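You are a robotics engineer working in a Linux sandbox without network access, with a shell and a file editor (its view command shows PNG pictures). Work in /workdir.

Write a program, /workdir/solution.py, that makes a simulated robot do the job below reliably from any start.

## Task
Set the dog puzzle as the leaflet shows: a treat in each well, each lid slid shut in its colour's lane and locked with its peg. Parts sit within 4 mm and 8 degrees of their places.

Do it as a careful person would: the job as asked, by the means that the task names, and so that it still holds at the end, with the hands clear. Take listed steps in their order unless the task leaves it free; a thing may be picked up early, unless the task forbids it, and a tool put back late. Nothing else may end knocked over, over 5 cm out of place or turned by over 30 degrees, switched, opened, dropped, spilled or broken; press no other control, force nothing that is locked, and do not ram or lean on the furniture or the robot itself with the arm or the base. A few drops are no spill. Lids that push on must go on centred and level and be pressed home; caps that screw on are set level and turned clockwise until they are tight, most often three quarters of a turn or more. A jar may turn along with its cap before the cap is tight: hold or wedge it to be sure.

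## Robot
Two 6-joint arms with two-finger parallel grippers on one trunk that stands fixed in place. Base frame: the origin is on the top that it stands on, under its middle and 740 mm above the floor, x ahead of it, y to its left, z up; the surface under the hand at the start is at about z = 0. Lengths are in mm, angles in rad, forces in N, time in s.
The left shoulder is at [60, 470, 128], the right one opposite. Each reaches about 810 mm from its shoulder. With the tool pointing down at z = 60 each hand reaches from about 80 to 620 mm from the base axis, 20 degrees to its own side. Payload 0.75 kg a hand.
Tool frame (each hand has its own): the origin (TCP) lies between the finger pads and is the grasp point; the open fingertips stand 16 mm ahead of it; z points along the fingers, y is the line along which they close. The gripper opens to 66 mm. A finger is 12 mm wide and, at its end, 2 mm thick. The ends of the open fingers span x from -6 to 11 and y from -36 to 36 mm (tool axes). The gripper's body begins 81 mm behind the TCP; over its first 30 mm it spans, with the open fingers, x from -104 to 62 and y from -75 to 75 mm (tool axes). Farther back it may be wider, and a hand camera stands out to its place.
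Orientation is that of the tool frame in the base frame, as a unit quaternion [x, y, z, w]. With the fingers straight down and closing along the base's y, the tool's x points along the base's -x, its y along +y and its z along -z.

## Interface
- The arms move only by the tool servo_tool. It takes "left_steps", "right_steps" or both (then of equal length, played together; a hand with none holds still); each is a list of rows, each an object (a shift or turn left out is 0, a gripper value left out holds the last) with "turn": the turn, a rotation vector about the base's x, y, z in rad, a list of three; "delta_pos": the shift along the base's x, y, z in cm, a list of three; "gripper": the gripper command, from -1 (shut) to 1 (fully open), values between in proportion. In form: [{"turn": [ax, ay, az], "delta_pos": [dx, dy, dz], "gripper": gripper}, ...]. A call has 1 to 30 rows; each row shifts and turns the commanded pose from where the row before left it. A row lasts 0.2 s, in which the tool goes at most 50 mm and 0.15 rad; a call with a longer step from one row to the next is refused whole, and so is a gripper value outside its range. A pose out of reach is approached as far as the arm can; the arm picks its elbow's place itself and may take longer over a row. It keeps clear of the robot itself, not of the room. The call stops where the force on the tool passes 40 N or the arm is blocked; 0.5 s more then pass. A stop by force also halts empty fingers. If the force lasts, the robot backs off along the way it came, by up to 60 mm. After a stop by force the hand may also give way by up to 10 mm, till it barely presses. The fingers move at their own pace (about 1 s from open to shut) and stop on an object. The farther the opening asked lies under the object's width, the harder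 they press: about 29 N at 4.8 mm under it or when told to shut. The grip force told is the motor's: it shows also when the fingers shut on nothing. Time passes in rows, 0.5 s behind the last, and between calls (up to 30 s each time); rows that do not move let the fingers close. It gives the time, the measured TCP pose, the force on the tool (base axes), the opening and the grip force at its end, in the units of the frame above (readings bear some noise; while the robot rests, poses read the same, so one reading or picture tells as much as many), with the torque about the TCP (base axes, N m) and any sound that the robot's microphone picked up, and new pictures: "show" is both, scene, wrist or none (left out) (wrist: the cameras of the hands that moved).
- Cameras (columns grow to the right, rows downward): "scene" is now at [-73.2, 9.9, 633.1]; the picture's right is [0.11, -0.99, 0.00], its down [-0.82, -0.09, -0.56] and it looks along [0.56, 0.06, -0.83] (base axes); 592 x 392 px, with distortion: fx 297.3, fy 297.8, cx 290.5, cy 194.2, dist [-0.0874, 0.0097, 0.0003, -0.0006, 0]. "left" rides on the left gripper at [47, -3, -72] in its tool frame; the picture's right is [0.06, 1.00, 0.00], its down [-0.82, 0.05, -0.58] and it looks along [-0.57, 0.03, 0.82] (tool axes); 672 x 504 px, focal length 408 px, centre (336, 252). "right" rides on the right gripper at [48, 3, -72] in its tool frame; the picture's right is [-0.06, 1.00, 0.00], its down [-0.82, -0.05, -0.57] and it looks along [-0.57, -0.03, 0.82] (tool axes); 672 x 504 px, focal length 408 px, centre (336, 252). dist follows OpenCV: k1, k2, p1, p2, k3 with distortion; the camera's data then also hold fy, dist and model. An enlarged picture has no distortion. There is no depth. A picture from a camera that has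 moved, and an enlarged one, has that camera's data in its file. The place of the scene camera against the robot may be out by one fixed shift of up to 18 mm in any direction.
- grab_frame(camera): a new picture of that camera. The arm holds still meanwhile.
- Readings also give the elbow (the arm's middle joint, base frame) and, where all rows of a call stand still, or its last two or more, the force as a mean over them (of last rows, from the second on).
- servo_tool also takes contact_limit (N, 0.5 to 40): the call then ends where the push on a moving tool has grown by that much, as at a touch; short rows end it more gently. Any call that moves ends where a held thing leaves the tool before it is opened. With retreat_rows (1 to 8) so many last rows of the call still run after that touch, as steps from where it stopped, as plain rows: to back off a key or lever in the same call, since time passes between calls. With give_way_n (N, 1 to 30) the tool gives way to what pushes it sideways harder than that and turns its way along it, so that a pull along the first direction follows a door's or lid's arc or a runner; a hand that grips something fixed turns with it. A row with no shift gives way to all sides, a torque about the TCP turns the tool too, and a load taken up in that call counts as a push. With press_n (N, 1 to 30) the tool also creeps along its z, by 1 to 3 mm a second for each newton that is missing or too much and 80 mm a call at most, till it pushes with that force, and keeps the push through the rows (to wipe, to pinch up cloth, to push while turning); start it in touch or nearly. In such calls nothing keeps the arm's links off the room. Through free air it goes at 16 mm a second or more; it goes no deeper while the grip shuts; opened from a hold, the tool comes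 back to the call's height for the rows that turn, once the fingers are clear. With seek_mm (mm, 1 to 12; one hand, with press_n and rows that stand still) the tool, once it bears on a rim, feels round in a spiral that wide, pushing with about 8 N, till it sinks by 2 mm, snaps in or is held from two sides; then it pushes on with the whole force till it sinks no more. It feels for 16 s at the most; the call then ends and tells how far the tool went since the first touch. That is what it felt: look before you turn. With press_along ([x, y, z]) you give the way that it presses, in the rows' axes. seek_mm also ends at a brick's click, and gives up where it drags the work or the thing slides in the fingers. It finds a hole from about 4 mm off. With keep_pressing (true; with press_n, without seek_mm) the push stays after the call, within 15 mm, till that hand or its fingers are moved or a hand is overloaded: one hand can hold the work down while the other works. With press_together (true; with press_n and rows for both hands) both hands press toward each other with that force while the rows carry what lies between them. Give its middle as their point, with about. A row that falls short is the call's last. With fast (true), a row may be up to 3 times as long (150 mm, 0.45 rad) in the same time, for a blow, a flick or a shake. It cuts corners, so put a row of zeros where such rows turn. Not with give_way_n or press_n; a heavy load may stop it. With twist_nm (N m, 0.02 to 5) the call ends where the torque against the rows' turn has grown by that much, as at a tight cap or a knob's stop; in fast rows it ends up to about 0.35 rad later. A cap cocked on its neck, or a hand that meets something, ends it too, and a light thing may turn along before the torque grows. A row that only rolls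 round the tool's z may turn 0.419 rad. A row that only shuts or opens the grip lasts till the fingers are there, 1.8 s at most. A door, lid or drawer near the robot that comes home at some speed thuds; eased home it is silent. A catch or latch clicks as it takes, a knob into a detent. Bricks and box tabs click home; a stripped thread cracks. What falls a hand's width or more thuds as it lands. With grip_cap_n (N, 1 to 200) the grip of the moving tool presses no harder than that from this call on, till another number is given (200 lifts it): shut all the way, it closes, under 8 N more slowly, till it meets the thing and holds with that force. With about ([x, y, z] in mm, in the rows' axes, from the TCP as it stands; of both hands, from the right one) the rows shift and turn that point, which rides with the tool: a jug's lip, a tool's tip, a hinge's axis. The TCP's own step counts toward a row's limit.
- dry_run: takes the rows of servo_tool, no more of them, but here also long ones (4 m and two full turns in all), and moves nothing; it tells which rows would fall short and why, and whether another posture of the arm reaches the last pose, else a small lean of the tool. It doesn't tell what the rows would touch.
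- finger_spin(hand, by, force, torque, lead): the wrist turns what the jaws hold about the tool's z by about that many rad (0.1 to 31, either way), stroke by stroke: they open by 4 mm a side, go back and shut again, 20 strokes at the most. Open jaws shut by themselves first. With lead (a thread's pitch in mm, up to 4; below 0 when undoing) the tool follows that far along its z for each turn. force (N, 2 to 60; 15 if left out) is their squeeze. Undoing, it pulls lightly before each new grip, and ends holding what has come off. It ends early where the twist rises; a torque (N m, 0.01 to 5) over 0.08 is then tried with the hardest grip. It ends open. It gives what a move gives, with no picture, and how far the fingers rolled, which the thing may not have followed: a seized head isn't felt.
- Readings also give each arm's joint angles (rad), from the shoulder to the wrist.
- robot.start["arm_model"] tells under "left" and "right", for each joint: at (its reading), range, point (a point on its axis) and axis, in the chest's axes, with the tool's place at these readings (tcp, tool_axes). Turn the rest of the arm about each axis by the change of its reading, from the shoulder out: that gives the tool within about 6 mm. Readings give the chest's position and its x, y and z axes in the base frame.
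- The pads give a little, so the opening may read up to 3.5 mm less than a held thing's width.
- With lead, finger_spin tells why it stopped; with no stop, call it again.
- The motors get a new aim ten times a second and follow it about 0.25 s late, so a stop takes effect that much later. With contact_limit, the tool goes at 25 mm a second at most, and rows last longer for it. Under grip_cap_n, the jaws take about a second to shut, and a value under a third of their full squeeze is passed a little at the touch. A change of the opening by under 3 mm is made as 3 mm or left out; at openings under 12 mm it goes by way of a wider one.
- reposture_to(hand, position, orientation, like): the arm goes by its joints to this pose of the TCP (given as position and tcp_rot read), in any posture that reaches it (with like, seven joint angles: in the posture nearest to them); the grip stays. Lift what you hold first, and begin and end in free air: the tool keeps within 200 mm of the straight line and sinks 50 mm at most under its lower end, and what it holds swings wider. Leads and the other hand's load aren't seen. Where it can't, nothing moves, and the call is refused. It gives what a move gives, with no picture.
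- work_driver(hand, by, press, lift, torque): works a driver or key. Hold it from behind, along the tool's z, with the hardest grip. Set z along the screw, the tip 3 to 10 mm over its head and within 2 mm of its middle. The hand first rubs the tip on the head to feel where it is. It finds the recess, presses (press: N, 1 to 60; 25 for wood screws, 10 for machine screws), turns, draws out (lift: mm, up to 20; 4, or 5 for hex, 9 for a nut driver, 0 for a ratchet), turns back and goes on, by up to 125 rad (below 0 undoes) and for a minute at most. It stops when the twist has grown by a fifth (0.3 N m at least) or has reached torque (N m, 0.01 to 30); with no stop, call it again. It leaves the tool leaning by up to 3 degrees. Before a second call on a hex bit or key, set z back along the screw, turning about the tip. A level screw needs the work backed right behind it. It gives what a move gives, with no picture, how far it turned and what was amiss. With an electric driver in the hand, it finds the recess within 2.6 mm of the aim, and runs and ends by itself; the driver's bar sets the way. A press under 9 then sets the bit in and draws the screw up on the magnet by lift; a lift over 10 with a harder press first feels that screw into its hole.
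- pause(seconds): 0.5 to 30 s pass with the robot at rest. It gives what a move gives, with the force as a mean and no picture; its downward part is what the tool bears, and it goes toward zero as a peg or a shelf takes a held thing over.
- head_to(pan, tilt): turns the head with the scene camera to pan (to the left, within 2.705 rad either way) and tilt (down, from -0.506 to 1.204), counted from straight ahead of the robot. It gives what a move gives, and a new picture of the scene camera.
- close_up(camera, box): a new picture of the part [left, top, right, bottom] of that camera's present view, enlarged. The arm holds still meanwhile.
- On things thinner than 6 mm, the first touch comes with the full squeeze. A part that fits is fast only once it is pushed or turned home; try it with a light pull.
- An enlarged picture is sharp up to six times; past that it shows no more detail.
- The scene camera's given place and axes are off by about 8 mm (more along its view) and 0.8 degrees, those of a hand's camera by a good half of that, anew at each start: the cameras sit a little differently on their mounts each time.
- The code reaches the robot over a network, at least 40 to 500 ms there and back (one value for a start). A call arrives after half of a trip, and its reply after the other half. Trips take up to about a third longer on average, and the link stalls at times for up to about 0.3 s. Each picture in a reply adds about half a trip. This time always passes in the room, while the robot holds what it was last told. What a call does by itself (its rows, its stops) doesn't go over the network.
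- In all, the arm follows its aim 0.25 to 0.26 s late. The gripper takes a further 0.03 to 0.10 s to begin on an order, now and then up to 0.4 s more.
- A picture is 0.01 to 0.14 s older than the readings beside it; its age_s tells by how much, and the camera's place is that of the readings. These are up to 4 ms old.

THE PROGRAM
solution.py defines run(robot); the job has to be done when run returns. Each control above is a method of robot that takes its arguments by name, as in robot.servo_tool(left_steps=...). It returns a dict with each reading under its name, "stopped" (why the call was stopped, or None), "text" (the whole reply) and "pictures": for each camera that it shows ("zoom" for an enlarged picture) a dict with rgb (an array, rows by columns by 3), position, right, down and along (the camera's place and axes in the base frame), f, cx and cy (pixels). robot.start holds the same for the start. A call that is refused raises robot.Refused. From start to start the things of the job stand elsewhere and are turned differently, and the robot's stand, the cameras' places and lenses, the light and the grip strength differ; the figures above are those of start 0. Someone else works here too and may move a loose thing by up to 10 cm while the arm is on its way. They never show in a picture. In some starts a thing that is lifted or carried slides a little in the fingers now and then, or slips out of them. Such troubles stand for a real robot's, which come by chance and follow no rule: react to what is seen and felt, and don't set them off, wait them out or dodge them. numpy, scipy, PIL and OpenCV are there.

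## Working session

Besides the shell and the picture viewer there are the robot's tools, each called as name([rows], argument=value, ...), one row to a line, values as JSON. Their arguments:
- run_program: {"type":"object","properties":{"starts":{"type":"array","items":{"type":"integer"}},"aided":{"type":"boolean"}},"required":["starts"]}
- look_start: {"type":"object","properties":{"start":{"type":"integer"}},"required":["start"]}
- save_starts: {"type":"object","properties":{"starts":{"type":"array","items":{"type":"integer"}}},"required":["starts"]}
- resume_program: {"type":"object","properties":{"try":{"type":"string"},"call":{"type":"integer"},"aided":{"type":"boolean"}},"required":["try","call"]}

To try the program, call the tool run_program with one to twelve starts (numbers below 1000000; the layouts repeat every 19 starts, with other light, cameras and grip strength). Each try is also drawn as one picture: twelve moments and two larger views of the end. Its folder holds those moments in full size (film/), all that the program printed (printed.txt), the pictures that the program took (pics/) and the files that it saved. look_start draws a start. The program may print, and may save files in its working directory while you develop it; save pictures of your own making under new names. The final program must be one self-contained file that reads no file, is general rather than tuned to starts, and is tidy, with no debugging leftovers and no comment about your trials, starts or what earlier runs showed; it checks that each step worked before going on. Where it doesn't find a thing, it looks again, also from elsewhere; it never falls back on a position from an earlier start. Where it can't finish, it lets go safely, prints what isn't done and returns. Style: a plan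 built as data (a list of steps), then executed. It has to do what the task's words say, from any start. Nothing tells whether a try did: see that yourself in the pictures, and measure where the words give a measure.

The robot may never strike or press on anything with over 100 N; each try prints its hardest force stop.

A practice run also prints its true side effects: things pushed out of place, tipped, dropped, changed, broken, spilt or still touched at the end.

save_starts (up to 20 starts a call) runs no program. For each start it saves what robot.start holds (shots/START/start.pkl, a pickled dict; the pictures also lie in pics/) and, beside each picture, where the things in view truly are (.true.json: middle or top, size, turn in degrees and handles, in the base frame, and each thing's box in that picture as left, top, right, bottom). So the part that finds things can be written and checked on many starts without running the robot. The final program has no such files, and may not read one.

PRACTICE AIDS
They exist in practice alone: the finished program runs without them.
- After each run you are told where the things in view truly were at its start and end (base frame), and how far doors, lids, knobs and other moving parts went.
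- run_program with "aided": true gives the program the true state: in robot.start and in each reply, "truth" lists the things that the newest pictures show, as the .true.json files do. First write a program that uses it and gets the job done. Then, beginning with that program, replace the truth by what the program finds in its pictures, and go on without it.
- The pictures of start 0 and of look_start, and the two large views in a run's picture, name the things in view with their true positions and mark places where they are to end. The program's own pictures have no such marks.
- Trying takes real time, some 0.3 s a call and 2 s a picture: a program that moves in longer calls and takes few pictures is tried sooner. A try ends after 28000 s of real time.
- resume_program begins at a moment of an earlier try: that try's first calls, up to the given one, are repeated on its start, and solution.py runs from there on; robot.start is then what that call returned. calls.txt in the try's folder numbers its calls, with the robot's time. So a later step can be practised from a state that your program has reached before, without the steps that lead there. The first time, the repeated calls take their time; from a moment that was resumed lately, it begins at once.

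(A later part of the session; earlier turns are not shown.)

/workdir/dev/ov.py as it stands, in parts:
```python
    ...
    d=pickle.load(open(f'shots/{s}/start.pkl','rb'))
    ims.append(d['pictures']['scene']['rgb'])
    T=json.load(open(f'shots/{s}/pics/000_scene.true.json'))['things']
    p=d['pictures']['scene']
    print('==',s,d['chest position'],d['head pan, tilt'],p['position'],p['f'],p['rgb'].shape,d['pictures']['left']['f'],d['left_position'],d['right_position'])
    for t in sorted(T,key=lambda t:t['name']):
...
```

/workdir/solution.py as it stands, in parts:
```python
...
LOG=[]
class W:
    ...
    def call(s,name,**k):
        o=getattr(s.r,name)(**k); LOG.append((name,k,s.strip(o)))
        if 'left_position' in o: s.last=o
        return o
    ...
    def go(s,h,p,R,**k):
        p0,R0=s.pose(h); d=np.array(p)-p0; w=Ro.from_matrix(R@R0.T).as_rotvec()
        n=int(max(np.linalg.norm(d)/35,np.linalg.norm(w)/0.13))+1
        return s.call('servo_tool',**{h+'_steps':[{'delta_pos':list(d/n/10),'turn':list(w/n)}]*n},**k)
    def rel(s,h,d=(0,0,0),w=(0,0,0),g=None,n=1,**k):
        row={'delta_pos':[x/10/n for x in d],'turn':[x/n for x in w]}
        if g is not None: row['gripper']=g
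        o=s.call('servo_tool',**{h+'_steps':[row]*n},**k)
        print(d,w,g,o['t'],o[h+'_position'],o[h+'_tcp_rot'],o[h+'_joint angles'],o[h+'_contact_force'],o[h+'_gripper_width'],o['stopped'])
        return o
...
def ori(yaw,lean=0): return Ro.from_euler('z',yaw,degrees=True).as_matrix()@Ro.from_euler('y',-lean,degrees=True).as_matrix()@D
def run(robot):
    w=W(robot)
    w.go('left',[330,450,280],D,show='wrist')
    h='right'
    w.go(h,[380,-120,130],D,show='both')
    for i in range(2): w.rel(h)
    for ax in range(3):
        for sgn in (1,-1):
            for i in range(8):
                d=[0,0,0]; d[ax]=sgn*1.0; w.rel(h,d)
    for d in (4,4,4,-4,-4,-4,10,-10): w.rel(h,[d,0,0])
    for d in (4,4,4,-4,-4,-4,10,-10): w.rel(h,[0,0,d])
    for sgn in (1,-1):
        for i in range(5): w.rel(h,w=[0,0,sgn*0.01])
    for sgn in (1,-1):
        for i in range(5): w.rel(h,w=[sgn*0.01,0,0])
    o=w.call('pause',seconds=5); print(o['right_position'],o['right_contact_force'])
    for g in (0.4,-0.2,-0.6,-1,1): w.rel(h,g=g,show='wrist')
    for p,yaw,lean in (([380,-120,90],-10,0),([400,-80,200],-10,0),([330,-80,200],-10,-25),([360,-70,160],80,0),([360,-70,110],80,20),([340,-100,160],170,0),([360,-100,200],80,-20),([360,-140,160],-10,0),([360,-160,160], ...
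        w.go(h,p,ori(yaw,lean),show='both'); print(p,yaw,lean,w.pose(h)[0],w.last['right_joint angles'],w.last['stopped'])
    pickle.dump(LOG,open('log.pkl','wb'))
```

View /workdir/dev/m.png

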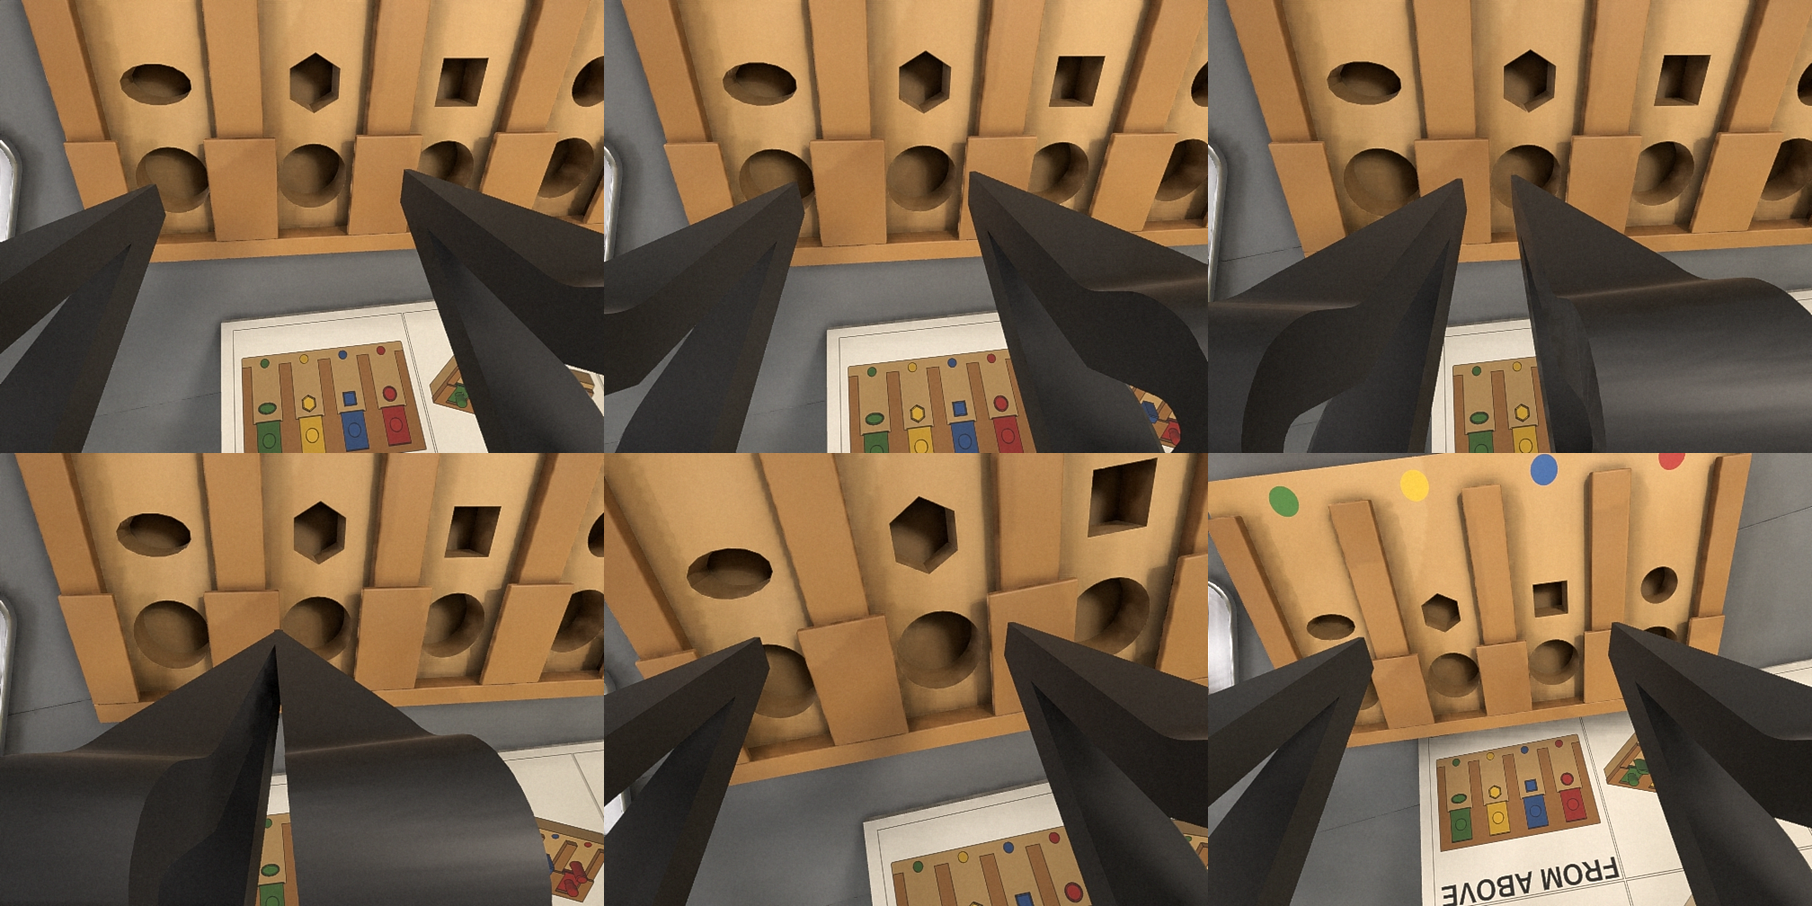

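```bash
cd /workdir
cat > dev/rect.py <<'E'
import pickle,numpy as np,cv2
from PIL import Image
out=pickle.load(open('runs/002_start0/out.pkl','rb'))
p=out[6]['pictures']['zoom']
# hand-picked corners
img=np.array([[713-592,437-393],[1124-592,520-393],[647-592,658-393],[1088-592,763-393]],float)
obj=np.array([[-156,92,42],[156,92,42],[-152,-92,0],[152,-92,0]],float)
K=np.array([[p['f'],0,p['cx']],[0,p['f'],p['cy']],[0,0,1]])
R=np.array([p['right'],p['down'],p['along']]);a=np.radians(-100);Rb=np.array([[np.cos(a),-np.sin(a),0],[np.sin(a),np.cos(a),0],[0,0,1]])
rv=cv2.Rodrigues(R@Rb)[0];tv=(R@(np.array([366,-55,0])-p['position'])).reshape(3,1)
print(cv2.projectPoints(obj,rv,tv,K,None)[0].reshape(-1,2),img)
ok,rv,tv=cv2.solvePnP(obj,img,K,None,rv,tv,True)
print(cv2.projectPoints(obj,rv,tv,K,None)[0].reshape(-1,2))
S=4
xs,ys=np.meshgrid(np.arange(-170,170,1/S),np.arange(105,-105,-1/S))
P=np.stack([xs,ys,xs*0+30],-1).reshape(-1,3)
uv=cv2.projectPoints(P,rv,tv,K,None)[0].reshape(*xs.shape,2).astype(np.float32)
im=cv2.remap(p['rgb'],uv[...,0],uv[...,1],cv2.INTER_CUBIC)
for x in range(-160,161,20):
    cv2.line(im,((x+170)*S,0),((x+170)*S,2000),(255,255,255),1);cv2.putText(im,str(x),((x+170)*S,12),0,0.45,(255,255,0))
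for y in range(-100,101,20):
    cv2.line(im,(0,(105-y)*S),(2000,(105-y)*S),(255,255,255),1);cv2.putText(im,str(y),(0,(105-y)*S),0,0.45,(255,255,0))
Image.fromarray(im).save('dev/m.png')
E
python3 dev/rect.py
```

```text
[[106.21514908  40.67088656]
 [517.97818032 130.60487807]
 [ 36.91518134 265.51278493]
 [470.31060537 377.06390226]] [[121.  44.]
 [532. 127.]
 [ 55. 265.]
 [496. 370.]]
[[120.22226793  44.06288775]
 [532.60204534 127.38607433]
 [ 55.43153889 264.88239144]
 [495.71303411 369.70782229]]
```

View /workdir/dev/m.png

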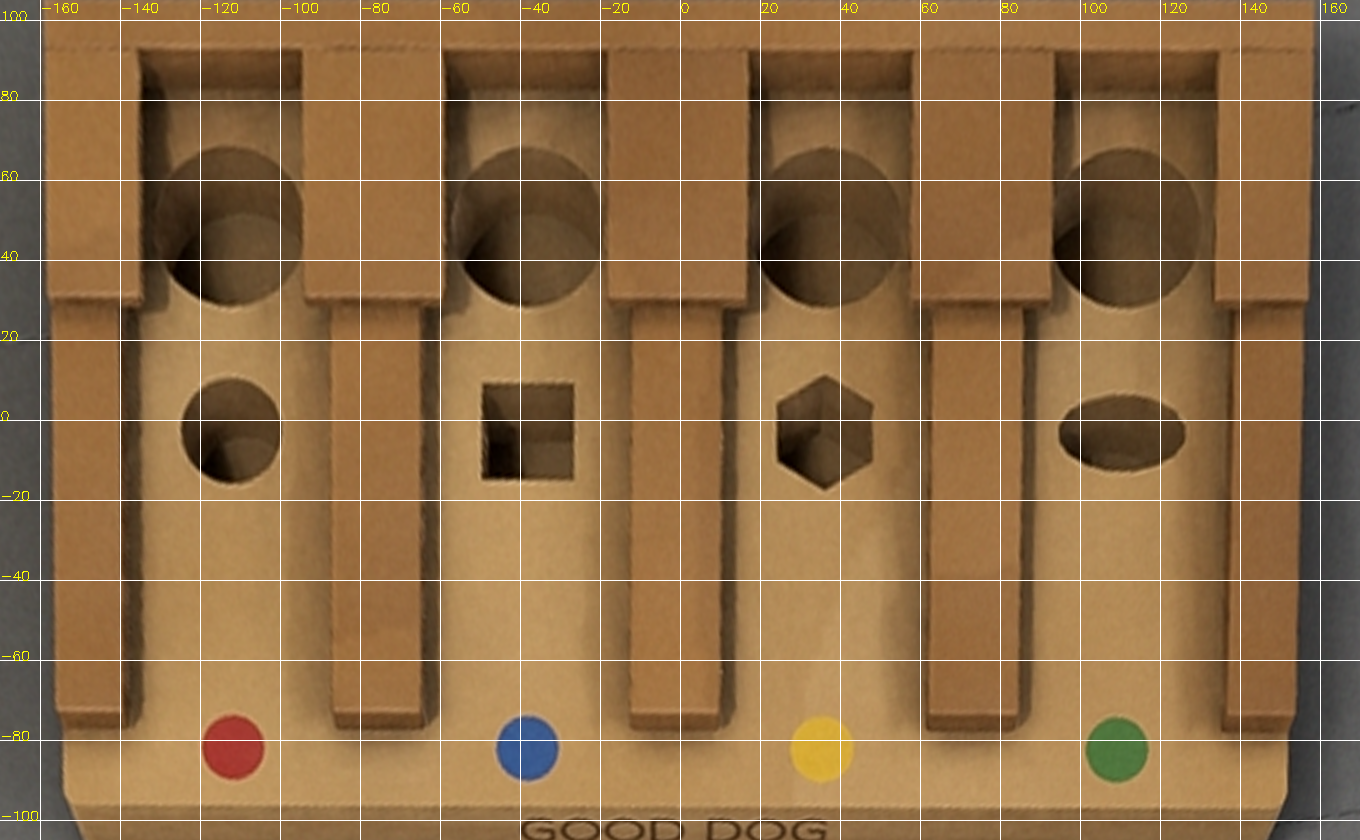

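```bash
cd /workdir && cat > dev/k0.py <<'E'
import pickle,numpy as np
from scipy.spatial.transform import Rotation as Ro
from scipy.optimize import least_squares
np.set_printoptions(precision=2,suppress=True,linewidth=200)
def fk(m,q,pts=False):
    T=np.eye(4);out=[]
    for a,p,x,v in zip(m['at'],m['point'],m['axis'],q):
        p=np.array(p);out.append((T[:3,:3]@p+T[:3,3],T[:3,:3]@x))
        R=Ro.from_rotvec(np.array(x)*(v-a)).as_matrix();S=np.eye(4);S[:3,:3]=R;S[:3,3]=p-R@p;T=T@S
    E=np.eye(4);E[:3,:3]=np.array(m['tool_axes']).T;E[:3,3]=m['tcp']
    T=T@E;T[2,3]+=128
    return (T,out) if pts else T
if __name__=='__main__':
  for s in (0,7):
    d=pickle.load(open(f'shots/{s}/start.pkl','rb'))
    for h in ('left','right'):
        m=d['arm_model'][h];T,o=fk(m,np.zeros(7),True)
        print(s,h,T[:3].T.ravel(), np.abs(fk(m,m['at'])[:3,:3]-Ro.from_quat(d[h+'_tcp_rot']).as_matrix()).max())
        if s==0:
            for p,a in o: print('  ',p,a)
  L=pickle.load(open('runs/003_start0/log.pkl','rb'))
  m=L[0][2]['arm_model']['right']
  C=fk(m,m['at']);idx=[0,1,3,4,5,6]
  def full(x): return np.insert(x,2,0)
  for i,(n,k,o) in enumerate(L):
    for r in k.get('right_steps',[]):
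        C[:3,3]+=np.array(r['delta_pos'])*10;C[:3,:3]=Ro.from_rotvec(r['turn']).as_matrix()@C[:3,:3]
    q=np.array(o['right_joint angles'])[idx]
    def res(x,P,R,w=0,wr=1000):
        T=fk(m,full(x));return np.r_[(T[:3,3]-P)*20,Ro.from_matrix(T[:3,:3]@R.T).as_rotvec()*wr,(x-q)*w]
    qc=least_squares(res,q,args=(C[:3,3],C[:3,:3])).x
    s=least_squares(res,q,args=(o['right_position'],Ro.from_quat(o['right_tcp_rot']).as_matrix(),1000));qm=s.x
    if i>1 and (i<22 or i>52 and i<70 or i>86): print(i,((qc-qm)*1000).round(1),(C[:3,3]-o['right_position']).round(1),round(s.cost,1))
E
python3 dev/k0.py
```

```text
0 left [  1.    -0.     0.     0.     1.    -0.    -0.    -0.     1.   119.54 469.98 927.77] 0.0005341194279966533
   [ 60. 470. -48.] [ 0.  0. -1.]
   [ 60. 470.   0.] [0. 1. 0.]
   [ 60. 470.   0.] [0. 0. 0.]
   [119.55 470.02 300.04] [0. 1. 0.]
   [119.56 470.03 500.07] [-0.  0. -1.]
   [119.61 469.96 600.02] [-0.  1. -0.]
   [119.59 470.06 704.75] [-0.  0. -1.]
0 right [   1.      0.      0.     -0.      1.     -0.     -0.      0.      1.    119.44 -469.98  927.73] 0.0007728957627788063
   [  60. -470.  -48.] [0. 0. 1.]
   [  60. -470.   -0.] [-0.  1.  0.]
   [  60. -470.   -0.] [0. 0. 0.]
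   [ 119.56 -470.    300.07] [-0.  1. -0.]
   [ 119.56 -470.05  500.01] [-0. -0.  1.]
   [ 119.57 -470.    599.99] [0. 1. 0.]
   [ 119.53 -469.96  704.71] [0. 0. 1.]
7 left [  1.    -0.     0.     0.     1.    -0.    -0.     0.     1.   119.42 470.02 927.79] 0.0009332445425675722
7 right [   1.      0.      0.     -0.      1.     -0.     -0.      0.      1.    119.51 -469.99  927.76] 0.0010332445425675716
2 [-3.3 19.2 -4.7  2.1 -3.  -6.8] [ 2.1  0.6 -7.7] 2.3
3 [-3.2 19.2 -6.4  2.2  0.8 -6.8] [ 1.8  0.4 -7.2] 1.4
4 [-2.9 18.8 -6.7  1.6  0.5 -6.6] [ 1.9  0.5 -6.9] 1.0
5 [ -4.3  19.5 -12.6   1.5   6.   -5.5] [ 2.6  0.3 -5.5] 1.6
6 [ -5.6  15.5 -17.    2.1   8.2  -7. ] [ 3.4  0.4 -2.3] 1.0
7 [ -4.7  17.8 -20.4   1.9   8.9  -6.3] [ 3.6  1.2 -2.4] 2.2
8 [ -5.3  18.1 -22.8   1.8   6.8  -6.4] [ 4.5  1.7 -1.8] 0.6
9 [ -6.6  18.9 -26.    1.9   8.   -7.8] [ 5.3  1.7 -1.3] 1.4
10 [ -7.8  17.  -23.6   1.6   8.6  -9.2] [ 5.3  0.7 -1.1] 1.3
11 [ -6.2  17.5 -25.8   2.    8.9  -7.7] [ 5.   1.6 -0.7] 1.6
12 [ -8.   18.  -24.5   2.    8.2  -9.3] [ 5.5  0.9 -1.3] 0.9
13 [ -6.4  15.  -19.4   2.    6.   -7.8] [ 4.4  0.8 -1.4] 0.8
14 [ -5.   12.4 -15.2   2.5   4.6  -6.3] [ 3.3  0.8 -1.4] 1.4
15 [ -3.    9.9 -12.2   2.7   7.5  -4.6] [ 1.7  0.5 -1.1] 1.1
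16 [ -1.4   7.6 -11.5   2.8   8.1  -3. ] [ 0.9  0.8 -0.2] 2.4
17 [  0.4   4.9 -10.2   2.8   7.1  -1.4] [0.2 1.3 0.7] 0.5
18 [ 1.9  2.5 -6.7  2.8  5.5  0.2] [-0.7  1.4  0.8] 0.8
19 [ 3.6  0.2 -7.4  2.8  6.5  1.8] [-1.3  1.9  2.1] 0.9
20 [ 4.9 -1.3 -8.   2.5  7.3  1.7] [-1.7  2.3  3. ] 2.6
21 [  4.2   0.4 -11.8   3.2   8.4   1.1] [-1.1  2.7  3.3] 0.8
53 [ -7.2   8.9 -20.7   2.8  11.   -8.4] [4.1 0.2 1.9] 0.9
54 [ -5.6  18.5 -28.5   3.1  11.7  -7.2] [ 4.7  2.  -0.4] 2.0
55 [ -5.9  15.5 -25.8   2.9  12.   -7.8] [4.3 1.3 0.2] 0.5
56 [ 0.2  5.2 -9.1  3.   8.2 -1.8] [-0.1  0.9  0.2] 0.4
57 [ 6.1 -5.  -8.8  2.6  7.1  2.8] [-2.   2.9  5. ] 0.7
58 [ 3.7 -9.9 -7.9  3.3  7.2  2. ] [-1.4  2.   7. ] 1.3
59 [ -6.4  14.9 -29.5   3.1  12.8  -7.1] [5.  1.7 1.6] 2.3
60 [ 7.3 -9.  -8.6  2.7  7.4  3.4] [-2.5  3.2  6.8] 1.2
61 [  5.7  -8.6 -17.8   3.1   9.2   2.6] [-0.7  4.1  9.3] 1.8
62 [  5.5  -8.1 -22.3   3.    8.3   2. ] [ 0.2  4.9 10.4] 0.3
63 [  5.3  -9.  -23.5   3.    9.5   2. ] [ 0.2  4.8 11.2] 0.8
64 [  5.   -5.6 -13.7   3.    4.2   1.8] [-0.5  3.8  6.7] 1.9
65 [ 5.5 -3.4 -8.   2.6  5.2  2.1] [-1.7  2.8  4. ] 1.0
66 [ 3.2 -0.5 -3.2  3.4  3.8 -0.2] [-1.6  1.5  1.2] 1.1
67 [  3.   -7.1 -22.2   3.5   8.4  -0.2] [0.9 4.1 9.9] 2.1
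68 [ 3.3  0.1 -9.7  2.6  5.9 -0.1] [-0.7  2.3  2.8] 1.5
69 [  3.3   0.1 -10.4   2.5   4.  -10.1] [-0.3  2.7  3. ] 1.6
87 [  4.9  10.  -22.4  -2.1   8.    2.7] [1.3 4.2 1.9] 1.1
88 [  6.2  11.9 -17.4  -5.1   3.9   3.5] [ 1.   3.9 -0.5] 1.4
89 [  5.4  10.7 -14.3  -4.3   3.3   3. ] [ 0.7  3.3 -0.8] 0.9
90 [  5.3  10.8 -15.   -4.3   6.7   3. ] [ 0.4  2.9 -0.7] 1.2
91 [  4.2   9.9 -13.8  -0.6   3.2  -0.4] [ 0.5  3.3 -0.6] 1.0
92 [  4.   10.4 -14.5  -0.7   6.4  -0.5] [ 0.3  2.9 -0.6] 1.0
93 [  3.6  10.  -14.6  -0.4  10.7  -1.7] [-0.2  2.2 -0.4] 1.4
94 [  3.5  10.2 -15.2  -4.3   7.1   1.6] [ 1.   2.3 -0.3] 2.2
95 [ 3.  16.9 -7.1  3.2 -0.   5. ] [-0.6  2.4 -6. ] 2.0
96 [  5.5  17.5 -39.4   7.1  22.5  11.5] [-1.7  4.5  2.5] 3.7
97 [-5.5 -8.6 -1.7  9.1  4.5 -1.8] [ 0.2 -1.5  5.3] 1.8
98 [ 16.9 -32.5  24.  -25.2 -28.4   4.1] [-2.8  2.   8.9] 1.1
99 [  6.5 -23.6  14.6 -24.4 -31.   22.1] [2.1 0.4 7.8] 0.9
100 [  8.9 -27.6  42.5  -9.2 -61.7  -8.8] [-0.6  2.9  0. ] 1.9
101 [  4.7   6.9  -3.1 -26.8  -3.9   3.9] [ 2.6  0.  -1.9] 3.5
102 [-7.9 -6.9 -3.1  3.3 -0.2  5.1] [ 2.5 -1.5  4. ] 1.1
103 [-16.6 -22.9  23.4  21.  -35.6  -3.1] [ 2.6 -1.6  2.8] 1.2
```

```bash
cd /workdir && cat > dev/k1.py <<'E'
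import pickle,sys,numpy as np
from scipy.spatial.transform import Rotation as Ro
from scipy.optimize import least_squares
from k0 import fk
np.set_printoptions(precision=2,suppress=True,linewidth=200)
idx=[0,1,3,4,5,6]
def full(x): return np.insert(x,2,0)
def table(path,h='right'):
  L=pickle.load(open(path,'rb'))
  m=L[0][2]['arm_model'][h]
  C=fk(m,m['at']);rows=[]
  for i,(n,k,o) in enumerate(L):
    if h+'_position' not in o: continue
    for r in k.get(h+'_steps',[]):
        C[:3,3]+=np.array(r.get('delta_pos',[0,0,0]))*10;C[:3,:3]=Ro.from_rotvec(r.get('turn',[0,0,0])).as_matrix()@C[:3,:3]
    q=np.array(o[h+'_joint angles'])[idx]
    def res(x,P,R,w=0,wr=1000):
        T=fk(m,full(x));return np.r_[(T[:3,3]-P)*20,Ro.from_matrix(T[:3,:3]@R.T).as_rotvec()*wr,(x-q)*w]
    qc=least_squares(res,q,args=(C[:3,3],C[:3,:3])).x
    Rm=Ro.from_quat(o[h+'_tcp_rot']).as_matrix()
    s=least_squares(res,q,args=(o[h+'_position'],Rm,1000));qm=s.x
    T,ax=fk(m,full(qm),True)
    F=np.array(o[h+'_contact_force']);M=np.array(o[h+'_moment'])
    tau=np.array([-(a@(np.cross((T[:3,3]-[0,0,128]-p)/1000,F)+M)) for p,a in ax])[idx]
    rows.append(dict(i=i,n=n,t=o['t'],qc=qc,qm=qm,tau=tau,e=C[:3,3]-o[h+'_position'],er=Ro.from_matrix(C[:3,:3]@Rm.T).as_rotvec(),k=k,o=o))
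  return rows
if __name__=='__main__':
  R=table(sys.argv[1])
  for r in R[int(sys.argv[2]):int(sys.argv[3])]:
    print(r['i'],r['n'][:5],((r['qc']-r['qm'])*1000).round(1),r['tau'],r['e'].round(1),(r['er']*1000).round())
  E=np.array([r['qc']-r['qm'] for r in R[3:88]]);T=np.array([r['tau'] for r in R[3:88]])
  for j in range(6):
    p=np.polyfit(E[:,j],T[:,j],1);print(j,p,np.corrcoef(E[:,j],T[:,j])[0,1],T[:,j].min(),T[:,j].max())
E
python3 dev/k1.py runs/003_start0/log.pkl 2 22; python3 dev/k1.py runs/003_start0/log.pkl 94 104 | head -10
```

```text
2 servo [-3.3 19.2 -4.7  2.1 -3.  -6.8] [-0.1   1.25  1.   -0.14  0.13 -0.11] [ 2.1  0.6 -7.7] [-6.  9.  3.]
3 servo [-3.2 19.2 -6.4  2.2  0.8 -6.8] [ 0.01  1.04  0.77 -0.08  0.03 -0.13] [ 1.8  0.4 -7.2] [-8. 11.  3.]
4 servo [-2.9 18.8 -6.7  1.6  0.5 -6.6] [-0.78  1.45  1.14 -0.39  0.12 -0.07] [ 1.9  0.5 -6.9] [-8.  9.  3.]
5 servo [ -4.3  19.5 -12.6   1.5   6.   -5.5] [-0.4   1.5   0.95 -0.2  -0.03 -0.1 ] [ 2.6  0.3 -5.5] [-8.  9.  1.]
6 servo [ -5.6  15.5 -17.    2.1   8.2  -7. ] [-0.67 -0.23 -1.86 -0.4  -1.36 -0.12] [ 3.4  0.4 -2.3] [-4.  7.  1.]
7 servo [ -4.7  17.8 -20.4   1.9   8.9  -6.3] [-0.65 -0.38 -1.99 -0.36 -1.4  -0.13] [ 3.6  1.2 -2.4] [-4.  7.  1.]
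8 servo [ -5.3  18.1 -22.8   1.8   6.8  -6.4] [-0.27 -1.08 -3.27 -0.17 -2.04 -0.11] [ 4.5  1.7 -1.8] [0. 3. 1.]
9 servo [ -6.6  18.9 -26.    1.9   8.   -7.8] [ 0.09 -0.8  -3.17 -0.04 -2.13 -0.11] [ 5.3  1.7 -1.3] [0. 3. 1.]
10 servo [ -7.8  17.  -23.6   1.6   8.6  -9.2] [-0.65 -0.87 -3.28 -0.33 -2.14 -0.08] [ 5.3  0.7 -1.1] [0. 3. 1.]
11 servo [ -6.2  17.5 -25.8   2.    8.9  -7.7] [-0.39 -1.05 -3.29 -0.26 -2.12 -0.11] [ 5.   1.6 -0.7] [0. 3. 1.]
12 servo [ -8.   18.  -24.5   2.    8.2  -9.3] [-0.47 -0.95 -3.28 -0.27 -2.1  -0.11] [ 5.5  0.9 -1.3] [0. 3. 1.]
13 servo [ -6.4  15.  -19.4   2.    6.   -7.8] [-0.47 -0.5  -2.95 -0.27 -2.07 -0.1 ] [ 4.4  0.8 -1.4] [0. 3. 1.]
14 servo [ -5.   12.4 -15.2   2.5   4.6  -6.3] [-0.2  -0.2  -1.74 -0.11 -1.37 -0.02] [ 3.3  0.8 -1.4] [0. 3. 1.]
15 servo [ -3.    9.9 -12.2   2.7   7.5  -4.6] [ 0.01  0.35  0.75 -0.02  0.38 -0.04] [ 1.7  0.5 -1.1] [-2.  5.  1.]
16 servo [ -1.4   7.6 -11.5   2.8   8.1  -3. ] [ 0.22  1.39  2.33 -0.01  1.13 -0.08] [ 0.9  0.8 -0.2] [-2.  5.  1.]
17 servo [  0.4   4.9 -10.2   2.8   7.1  -1.4] [-0.26  1.25  2.23 -0.1   1.12  0.03] [0.2 1.3 0.7] [0. 3. 1.]
18 servo [ 1.9  2.5 -6.7  2.8  5.5  0.2] [0.26 0.62 1.79 0.11 1.07 0.05] [-0.7  1.4  0.8] [0. 3. 1.]
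19 servo [ 3.6  0.2 -7.4  2.8  6.5  1.8] [0.5  0.82 2.64 0.28 1.66 0.13] [-1.3  1.9  2.1] [2. 1. 1.]
20 servo [ 4.9 -1.3 -8.   2.5  7.3  1.7] [0.71 0.42 2.21 0.36 1.46 0.14] [-1.7  2.3  3. ] [2. 1. 3.]
21 servo [  4.2   0.4 -11.8   3.2   8.4   1.1] [ 0.41 -0.32  0.79  0.21  0.87  0.1 ] [-1.1  2.7  3.3] [4. 1. 3.]
0 [50.68  0.04] 0.6520494475470594 -0.7760845182502847 0.7342376335853779
1 [12.48 -0.32] 0.1190231786045808 -2.6529511432295876 1.495417948010085
2 [283.     4.38] 0.9014805164391689 -3.5336293963411634 3.4602413932688108
3 [ 5.97 -0.03] 0.06306506356933912 -0.39559537778508913 0.35903206415004224
4 [-194.23    1.68] -0.35500244655232005 -2.2679616971175554 2.5402207601904525
5 [15.53  0.03] 0.8249196899276208 -0.15865674357251763 0.15029518470651917
94 servo [  3.5  10.2 -15.2  -4.3   7.1   1.6] [-0.24  0.17 -0.06 -0.04 -0.21  0.06] [ 1.   2.3 -0.3] [-6. -1.  3.]
95 servo [ 3.  16.9 -7.1  3.2 -0.   5. ] [0.57 1.26 0.92 0.23 0.05 0.08] [-0.6  2.4 -6. ] [-5.  8. -3.]
96 servo [  5.5  17.5 -39.4   7.1  22.5  11.5] [ 0.21 -1.73 -3.6   0.17 -2.85  0.11] [-1.7  4.5  2.5] [ 3.  7. -5.]
97 servo [-5.5 -8.6 -1.7  9.1  4.5 -1.8] [0.82 0.33 1.93 0.11 1.89 0.04] [ 0.2 -1.5  5.3] [11.  2. -2.]
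98 servo [ 16.9 -32.5  24.  -25.2 -28.4   4.1] [-0.16  0.54  3.63 -0.16  3.04 -0.1 ] [-2.8  2.   8.9] [ 14. -42.  12.]
99 servo [  6.5 -23.6  14.6 -24.4 -31.   22.1] [ 0.13 -0.63  2.34 -0.11  1.86 -0.04] [2.1 0.4 7.8] [ 17. -37. -12.]
100 servo [  8.9 -27.6  42.5  -9.2 -61.7  -8.8] [ 0.19 -1.2  -3.43  0.06 -2.15 -0.1 ] [-0.6  2.9  0. ] [ 31. -36.  16.]
101 servo [  4.7   6.9  -3.1 -26.8  -3.9   3.9] [ 0.41 -0.33 -1.6   0.09 -1.83  0.1 ] [ 2.6  0.  -1.9] [-16. -21.  -6.]
102 servo [-7.9 -6.9 -3.1  3.3 -0.2  5.1] [-0.41 -0.06  2.79 -0.17  2.2   0.09] [ 2.5 -1.5  4. ] [  9.  -4. -14.]
103 servo [-16.6 -22.9  23.4  21.  -35.6  -3.1] [0.07 0.49 3.36 0.07 2.31 0.07] [ 2.6 -1.6  2.8] [ 40.  -9. -15.]
```

```bash
cd /workdir && python3 - <<'E'
import re
s=open('solution.py').read()
i=s.index('def run(robot)')
open('dev/harness.py','w').write(s[:i])
s=s[:i]+'''def run(robot):
    w=W(robot)
    w.go('left',[330,450,280],D)
    h='right'
    w.go(h,[330,-160,150],D)
    def P(): w.call('pause',seconds=1.0)
    P()
    for d in ([0,0,30],[0,0,-30],[0,0,30],[0,0,-30],[30,0,0],[-30,0,0],[0,30,0],[0,-30,0],[0,0,100],[0,0,-100]):
        w.rel(h,d,n=3); P()
    for t in ([0,0,1],[0,0,-1],[.4,0,0],[-.4,0,0],[0,.4,0],[0,-.4,0],[0,.4,0],[0,0,1],[0,0,-1],[0,-.4,0],[.3,.3,.6],[-.3,-.3,-.6]):
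        w.rel(h,w=t,n=8); P()
    # decaying dither
    for rep in range(6):
        w.rel(h,[[10,0,10],[-10,0,-10],[0,10,10],[0,-10,-10],[10,-10,0],[-10,10,0]][rep])
        u=np.array([0.8,-0.1,-0.5]); pos=[u*a for a in (10,-8,6.5,-5,4,-3,2,-1,0)]
        prev=np.zeros(3); rows=[]
        for p in pos: rows.append({'delta_pos':list((p-prev)/10)}); prev=p
        w.call('servo_tool',right_steps=rows)
    pickle.dump(LOG,open('log.pkl','wb'))
'''
open('solution.py','w').write(s)
E
```

```text
(no output)
```

run_program(starts=[0], aided=true)

```text
start 0: the program ran to its end; ended at 97 s after 59 calls; force stops 0; side effects: none; picture: runs/004_start0/film.png
truly, at the start (base frame, mm): dog puzzle board middle [366.0, -55.0, 21.0], turned -100.0 degrees; dog treat middle [376.0, -308.0, 12.0], turned -124.0 degrees; red sliding lid middle [547.0, 329.0, 16.0], turned 119.0 degrees; round peg middle [95.0, -77.0, 26.0], turned -64.0 degrees; dog treat middle [343.0, -358.0, 12.0], turned -124.0 degrees; blue sliding lid middle [135.0, 270.0, 16.0], turned -102.0 degrees; square peg middle [296.0, 231.0, 26.0], turned -22.0 degrees; dog treat middle [426.0, -341.0, 12.0], turned -124.0 degrees; yellow sliding lid middle [178.0, -65.0, 16.0], turned -33.0 degrees; six-sided peg middle [135.0, -152.0, 26.0], turned 75.0 degrees; dog treat middle [392.0, -391.0, 12.0], turned -124.0 degrees; green sliding lid middle [194.0, 104.0, 16.0], turned 29.0 degrees; oval peg middle [386.0, 209.0, 26.0], turned -101.0 degrees; treat dish middle [384.0, -349.0, 4.0], turned -124.0 degrees; leaflet middle [646.0, 12.0, 133.0], turned -97.0 degrees
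truly, at the end (base frame, mm): dog puzzle board middle [366.0, -55.0, 21.0], turned -100.0 degrees; dog treat middle [376.0, -308.0, 12.0], turned -124.0 degrees; red sliding lid middle [547.0, 329.0, 16.0], turned 119.0 degrees; round peg middle [95.0, -77.0, 26.0], turned -64.0 degrees; dog treat middle [343.0, -358.0, 12.0], turned -124.0 degrees; blue sliding lid middle [135.0, 270.0, 16.0], turned -102.0 degrees; square peg middle [296.0, 231.0, 26.0], turned -22.0 degrees; dog treat middle [426.0, -341.0, 12.0], turned -124.0 degrees; yellow sliding lid middle [178.0, -65.0, 16.0], turned -33.0 degrees; six-sided peg middle [135.0, -152.0, 26.0], turned 75.0 degrees; dog treat middle [392.0, -391.0, 12.0], turned -124.0 degrees; green sliding lid middle [194.0, 104.0, 16.0], turned 29.0 degrees; oval peg middle [386.0, 209.0, 26.0], turned -101.0 degrees; treat dish middle [384.0, -349.0, 4.0], turned -124.0 degrees; leaflet middle [646.0, 12.0, 133.0], turned -97.0 degrees
149.1] [0.003, 0.981, 0.194, -0.003] [0.714, 0.04, 0.0, 1.841, 0.347, 1.028, 0.574] [6.2, 6.4, 0.1] 66.0 None
(0, 0, 0) [-0.4, 0, 0] None 46.1 [328.8, -164.1, 151.2] [0.0, 1.0, 0.005, -0.001] [0.845, 0.182, 0.0, 1.597, 0.009, 1.358, 0.841] [-5.5, -7.9, -2.0] 66.0 None
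(0, 0, 0) [0, 0.4, 0] None 49.8 [326.6, -160.1, 152.9] [0.002, 0.98, -0.001, -0.198] [0.733, 0.38, 0.0, 1.347, 0.264, 1.712, 0.735] [-7.9, -6.4, -2.3] 66.0 None
(0, 0, 0) [0, -0.4, 0] None 53.6 [331.5, -161.0, 147.7] [0.002, 1.0, 0.0, -0.006] [0.846, 0.206, 0.0, 1.574, 0.01, 1.372, 0.846] [7.3, 7.4, 0.6] 66.0 None
(0, 0, 0) [0, 0.4, 0] None 57.3 [326.6, -161.1, 151.4] [0.004, 0.98, 0.0, -0.197] [0.731, 0.379, 0.0, 1.358, 0.265, 1.703, 0.735] [-8.1, -6.2, -2.3] 66.0 None
(0, 0, 0) [0, 0, 1] None 61.3 [330.3, -162.1, 152.9] [-0.463, 0.863, -0.088, -0.182] [0.866, 0.475, 0.0, 1.201, -0.033, 1.873, -0.124] [-5.2, -4.3, -1.1] 66.0 None
(0, 0, 0) [0, 0, -1] None 65.2 [329.3, -158.4, 146.1] [-0.002, 0.98, -0.003, -0.201] [0.733, 0.401, 0.0, 1.34, 0.265, 1.709, 0.721] [6.9, 6.1, 0.5] 66.0 None
(0, 0, 0) [0, -0.4, 0] None 69.0 [332.1, -160.7, 147.9] [0.002, 1.0, -0.003, -0.007] [0.846, 0.209, 0.0, 1.567, 0.007, 1.377, 0.848] [8.6, 6.9, 1.4] 66.0 None
(0, 0, 0) [0.3, 0.3, 0.6] None 72.7 [326.8, -162.0, 151.9] [-0.288, 0.934, 0.149, -0.153] [0.67, 0.288, 0.0, 1.503, 0.387, 1.541, 0.023] [-7.5, -5.2, -2.0] 66.0 None
(0, 0, 0) [-0.3, -0.3, -0.6] None 76.5 [331.3, -161.1, 148.2] [0.001, 1.0, 0.002, -0.003] [0.846, 0.201, 0.0, 1.578, 0.009, 1.367, 0.845] [8.2, 7.0, 0.4] 66.0 None
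[10, 0, 10] (0, 0, 0) None 78.8 [336.2, -161.4, 160.2] [0.001, 1.0, 0.002, -0.002] [0.838, 0.201, 0.0, 1.538, 0.005, 1.401, 0.838] [-4.4, -4.6, -2.7] 66.0 None
[-10, 0, -10] (0, 0, 0) None 82.0 [332.0, -161.9, 149.3] [0.001, 1.0, 0.0, -0.003] [0.845, 0.199, 0.0, 1.578, 0.005, 1.368, 0.845] [7.7, 6.2, 1.1] 66.0 None
[0, 10, 10] (0, 0, 0) None 85.2 [328.9, -154.1, 161.9] [0.001, 1.0, 0.003, 0.001] [0.864, 0.199, 0.0, 1.534, 0.005, 1.401, 0.864] [-4.7, -8.9, -2.3] 66.0 None
[0, -10, -10] (0, 0, 0) None 88.3 [327.9, -158.6, 149.2] [0.0, 1.0, 0.0, -0.003] [0.859, 0.199, 0.0, 1.578, 0.005, 1.368, 0.857] [6.0, 8.7, 0.2] 66.0 None
[10, -10, 0] (0, 0, 0) None 91.5 [339.5, -170.3, 149.8] [0.001, 1.0, 0.0, -0.003] [0.819, 0.197, 0.0, 1.58, 0.005, 1.37, 0.819] [4.1, 4.8, -0.2] 66.0 None
[-10, 10, 0] (0, 0, 0) None 94.6 [330.9, -163.1, 149.4] [-0.001, 1.0, -0.001, -0.003] [0.845, 0.195, 0.0, 1.581, 0.005, 1.37, 0.841] [2.5, 2.8, 0.2] 66.0 None
```

```bash
cd /workdir && python3 - <<'E'
import sys;sys.path.insert(0,'dev')
from k1 import *
R=table('runs/004_start0/log.pkl')
for r in R[2:]:
    st=r['k'].get('right_steps',[{}]);n=len(st)
    print(r['i'],r['n'][:1],(np.array(st[0].get('delta_pos',[0]))*10*n).round(),(np.array(st[0].get('turn',[0]))*n).round(1),((r['qc']-r['qm'])*1000).round(),r['e'].round(1),(r['er']*1000).round())
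E
```

```text
2 s [ -1. -39. -71.] [ 0. -0. -0.] [ -1.  -8.   9.  -0. -13.  -0.] [ 0.5 -0.3  0.6] [ 8. -7. -1.]
3 p [0] [0] [-1. -3.  2. -1. -7. -0.] [1.1 0.3 0.7] [ 6. -7. -1.]
4 s [ 0.  0. 30.] [0. 0. 0.] [ -2. -12.  -6.  -1.  -3.   1.] [1.5 0.6 6.9] [ 16. -15.  -3.]
5 p [0] [0] [ -1. -11.  -6.  -0.  -3.   1.] [1.4 0.6 6.4] [ 14. -13.  -3.]
6 s [  0.   0. -30.] [0. 0. 0.] [-1.  6.  5. -1. -7.  0.] [ 0.7 -0.1 -3.8] [-4.  1. -1.]
7 p [0] [0] [-1.  6.  3. -2. -6.  0.] [ 0.8 -0.1 -3.3] [-4.  1. -1.]
8 s [ 0.  0. 30.] [0. 0. 0.] [ -1. -10.  -8.  -1.  -3.   1.] [1.8 1.1 6.6] [ 16. -15.  -3.]
9 p [0] [0] [-1. -9. -7. -0. -4.  2.] [1.7 1.2 5.9] [ 14. -13.  -3.]
10 s [  0.   0. -30.] [0. 0. 0.] [-1.  8.  8. -1. -8.  0.] [ 0.2 -0.5 -5.8] [-8.  5. -1.]
11 p [0] [0] [-0.  8.  8. -1. -8.  0.] [ 0.2 -0.4 -5.5] [-8.  5. -1.]
12 s [30.  0.  0.] [0. 0. 0.] [ -2.  17. -19.  -2.   1.  -1.] [ 4.6  2.7 -1.5] [ 0. -3. -1.]
13 p [0] [0] [ -2.  15. -17.  -2.  -1.  -1.] [ 4.3  2.5 -1.5] [ 0. -3. -1.]
14 s [-30.   0.   0.] [0. 0. 0.] [ 8. -8.  4. -2. -5. 10.] [-2.4  1.8  2.3] [ 6. -7. -1.]
15 p [0] [0] [ 8. -7.  2. -1. -4.  8.] [-2.1  2.   2.2] [ 6. -7. -1.]
16 s [ 0. 30.  0.] [0. 0. 0.] [  5.  17. -20.  -2.   1.   6.] [ 1.7  5.2 -1.4] [ 0. -3. -1.]
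17 p [0] [0] [  5.  16. -18.  -1.   1.   6.] [ 1.6  4.8 -1.6] [ 0. -1. -1.]
18 s [  0. -30.   0.] [0. 0. 0.] [-6. -4. -4. -1. -2. -6.] [ 2.9 -0.9  2.6] [ 6. -7. -1.]
19 p [0] [0] [-6. -3. -5. -1. -2. -3.] [ 3.  -0.7  2.7] [ 6. -7. -3.]
20 s [  0.   0. 100.] [0. 0. 0.] [ -1.  -1. -18.  -2.   4.  -0.] [2.1 0.9 5.9] [  8. -11.  -1.]
21 p [0] [0] [ -1.  -1. -11.  -2.  -1.   0.] [1.9 1.  3.7] [ 8. -9. -1.]
22 s [   0.    0. -100.] [0. 0. 0.] [ 1.  8.  9. -1. -7.  2.] [-0.7 -0.3 -5.9] [-8.  7. -1.]
23 p [0] [0] [ 1.  8.  6. -1. -4.  2.] [-0.6 -0.3 -5. ] [-8.  7. -1.]
24 s [0. 0. 0.] [0. 0. 1.] [  4.   7.   2. -17. -13.   6.] [ 2.6  0.5 -3.4] [ -8. -15.   0.]
25 p [0] [0] [  7.   6.   3. -19. -11.  14.] [ 1.8  0.6 -3.3] [-10. -16.  -2.]
26 s [0. 0. 0.] [ 0.  0. -1.] [ 6.  6. -1.  0.  2.  9.] [-2.   1.7 -2.1] [-6.  5. -3.]
27 p [0] [0] [ 5.  6. -1.  1.  2.  7.] [-1.8  1.7 -2. ] [-4.  5. -1.]
28 s [0. 0. 0.] [0.4 0.  0. ] [ -5.  -4.   3.   8.  -6. -15.] [ 1.  -0.2  1.1] [10. -6.  4.]
29 p [0] [0] [ -4.  -3.   2.   4.  -6. -13.] [ 1.3 -0.4  1. ] [ 6. -8.  4.]
30 s [0. 0. 0.] [-0.4  0.   0. ] [  8.  18. -21.  -8.  10.  11.] [ 1.3  4.1 -1. ] [-10.  -1.  -1.]
31 p [0] [0] [  8.  16. -18.  -2.   4.   8.] [ 0.7  5.1 -1.3] [-4.  1. -1.]
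32 s [0. 0. 0.] [0.  0.4 0. ] [ -6.  12.  -8.   1.  -1. -10.] [ 3.5  0.1 -2.7] [3. 2. 3.]
33 p [0] [0] [-4. 10. -7. -2. -2. -7.] [ 3.2  0.1 -2.7] [1. 0. 3.]
34 s [0. 0. 0.] [ 0.  -0.4  0. ] [ 8. -8.  2. -8. -3.  7.] [-1.4  1.   2.5] [  0. -11.   3.]
35 p [0] [0] [ 8. -7.  1. -7. -1.  7.] [-1.4  1.2  2.5] [ 0. -9.  3.]
36 s [0. 0. 0.] [0.  0.4 0. ] [ -4.  15. -19.   1.   8. -10.] [ 3.5  1.1 -1.2] [2. 4. 7.]
37 p [0] [0] [ -2.  14. -17.  -3.   6.  -9.] [ 3.5  1.1 -1.5] [-0.  0.  7.]
38 s [0. 0. 0.] [0. 0. 1.] [ 12.   1.   6. -17. -15.  -4.] [-0.2  2.1 -2.7] [ -4. -17.  18.]
39 p [0] [0] [ 11.   1.   6. -17. -15.  -1.] [-0.1  2.1 -2.8] [ -4. -18.  15.]
40 s [0. 0. 0.] [ 0.  0. -1.] [-5. -9. -0.  1.  3.  3.] [ 0.8 -1.6  4.1] [ 5. -4. -6.]
41 p [0] [0] [-4. -8. -1.  0. -2. -1.] [ 1.7 -0.8  3.5] [ 7. -8. -4.]
42 s [0. 0. 0.] [ 0.  -0.4  0. ] [  7. -12.   9.  -6.  -9.   5.] [-2.   0.7  2.3] [  6. -13.   3.]
43 p [0] [0] [  7. -12.   8.  -5.  -9.   5.] [-2.   0.9  2.3] [  6. -11.   3.]
44 s [0. 0. 0.] [0.3 0.3 0.6] [  2.   9. -10.  -8.  -7.  -8.] [ 3.3  2.  -1.7] [  1. -14.   9.]
45 p [0] [0] [  3.   8.  -8. -10. -10.  -7.] [ 3.4  1.8 -2. ] [  1. -16.   8.]
46 s [0. 0. 0.] [-0.3 -0.3 -0.6] [ 7. -3. -3. -7.  3.  8.] [-1.2  1.1  2. ] [-4. -5.  1.]
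47 p [0] [0] [ 7. -2. -5. -4.  4.  7.] [-1.3  1.7  2.4] [ 0. -5.  1.]
48 s [10.  0. 10.] [0. 0. 0.] [ -3.  13. -18.  -4.   7.  -3.] [3.9 1.4 0. ] [-4. -3.  1.]
49 s [ 72.  -9. -45.] [0] [  5.   8. -11.  -4.   6.   2.] [0.2 2.3 0.2] [-6. -1.  3.]
50 s [-10.   0. -10.] [0. 0. 0.] [ 8. -1. -1. -4.  0.  8.] [-1.9  1.9  0.9] [ 0. -5.  1.]
51 s [ 72.  -9. -45.] [0] [ 4.  3. -5. -3.  4.  1.] [-0.3  1.   0.3] [-4. -1.  3.]
52 s [ 0. 10. 10.] [0. 0. 0.] [  5.  18. -20.  -3.   8.   5.] [ 1.2  4.1 -1.7] [-6.  3.  1.]
53 s [ 72.  -9. -45.] [0] [  5.  10. -17.  -4.   6.   3.] [1.2 3.5 0.8] [-2. -3.  3.]
54 s [  0. -10. -10.] [0. 0. 0.] [-5. -1. -2. -3.  0. -4.] [ 2.2 -1.4  1. ] [ 0. -5. -1.]
55 s [ 72.  -9. -45.] [0] [ 4.  2. -4. -4. -2.  5.] [0.3 1.7 0.5] [ 0. -5. -1.]
56 s [ 10. -10.   0.] [0. 0. 0.] [ 1. -1. -0. -3. -3.  0.] [0.6 0.3 0.4] [ 0. -5.  1.]
57 s [ 72.  -9. -45.] [0] [ 6. -0. -2. -4. -2.  7.] [-0.6  1.9  0.7] [ 0. -5. -1.]
58 s [-10.  10.   0.] [0. 0. 0.] [ 8.  2. -6. -3. -2. 12.] [-0.8  3.1  0.8] [ 2. -5. -3.]
59 s [ 72.  -9. -45.] [0] [ 4.  2. -5. -4. -2.  5.] [0.5 2.  0.6] [ 2. -7. -1.]
```

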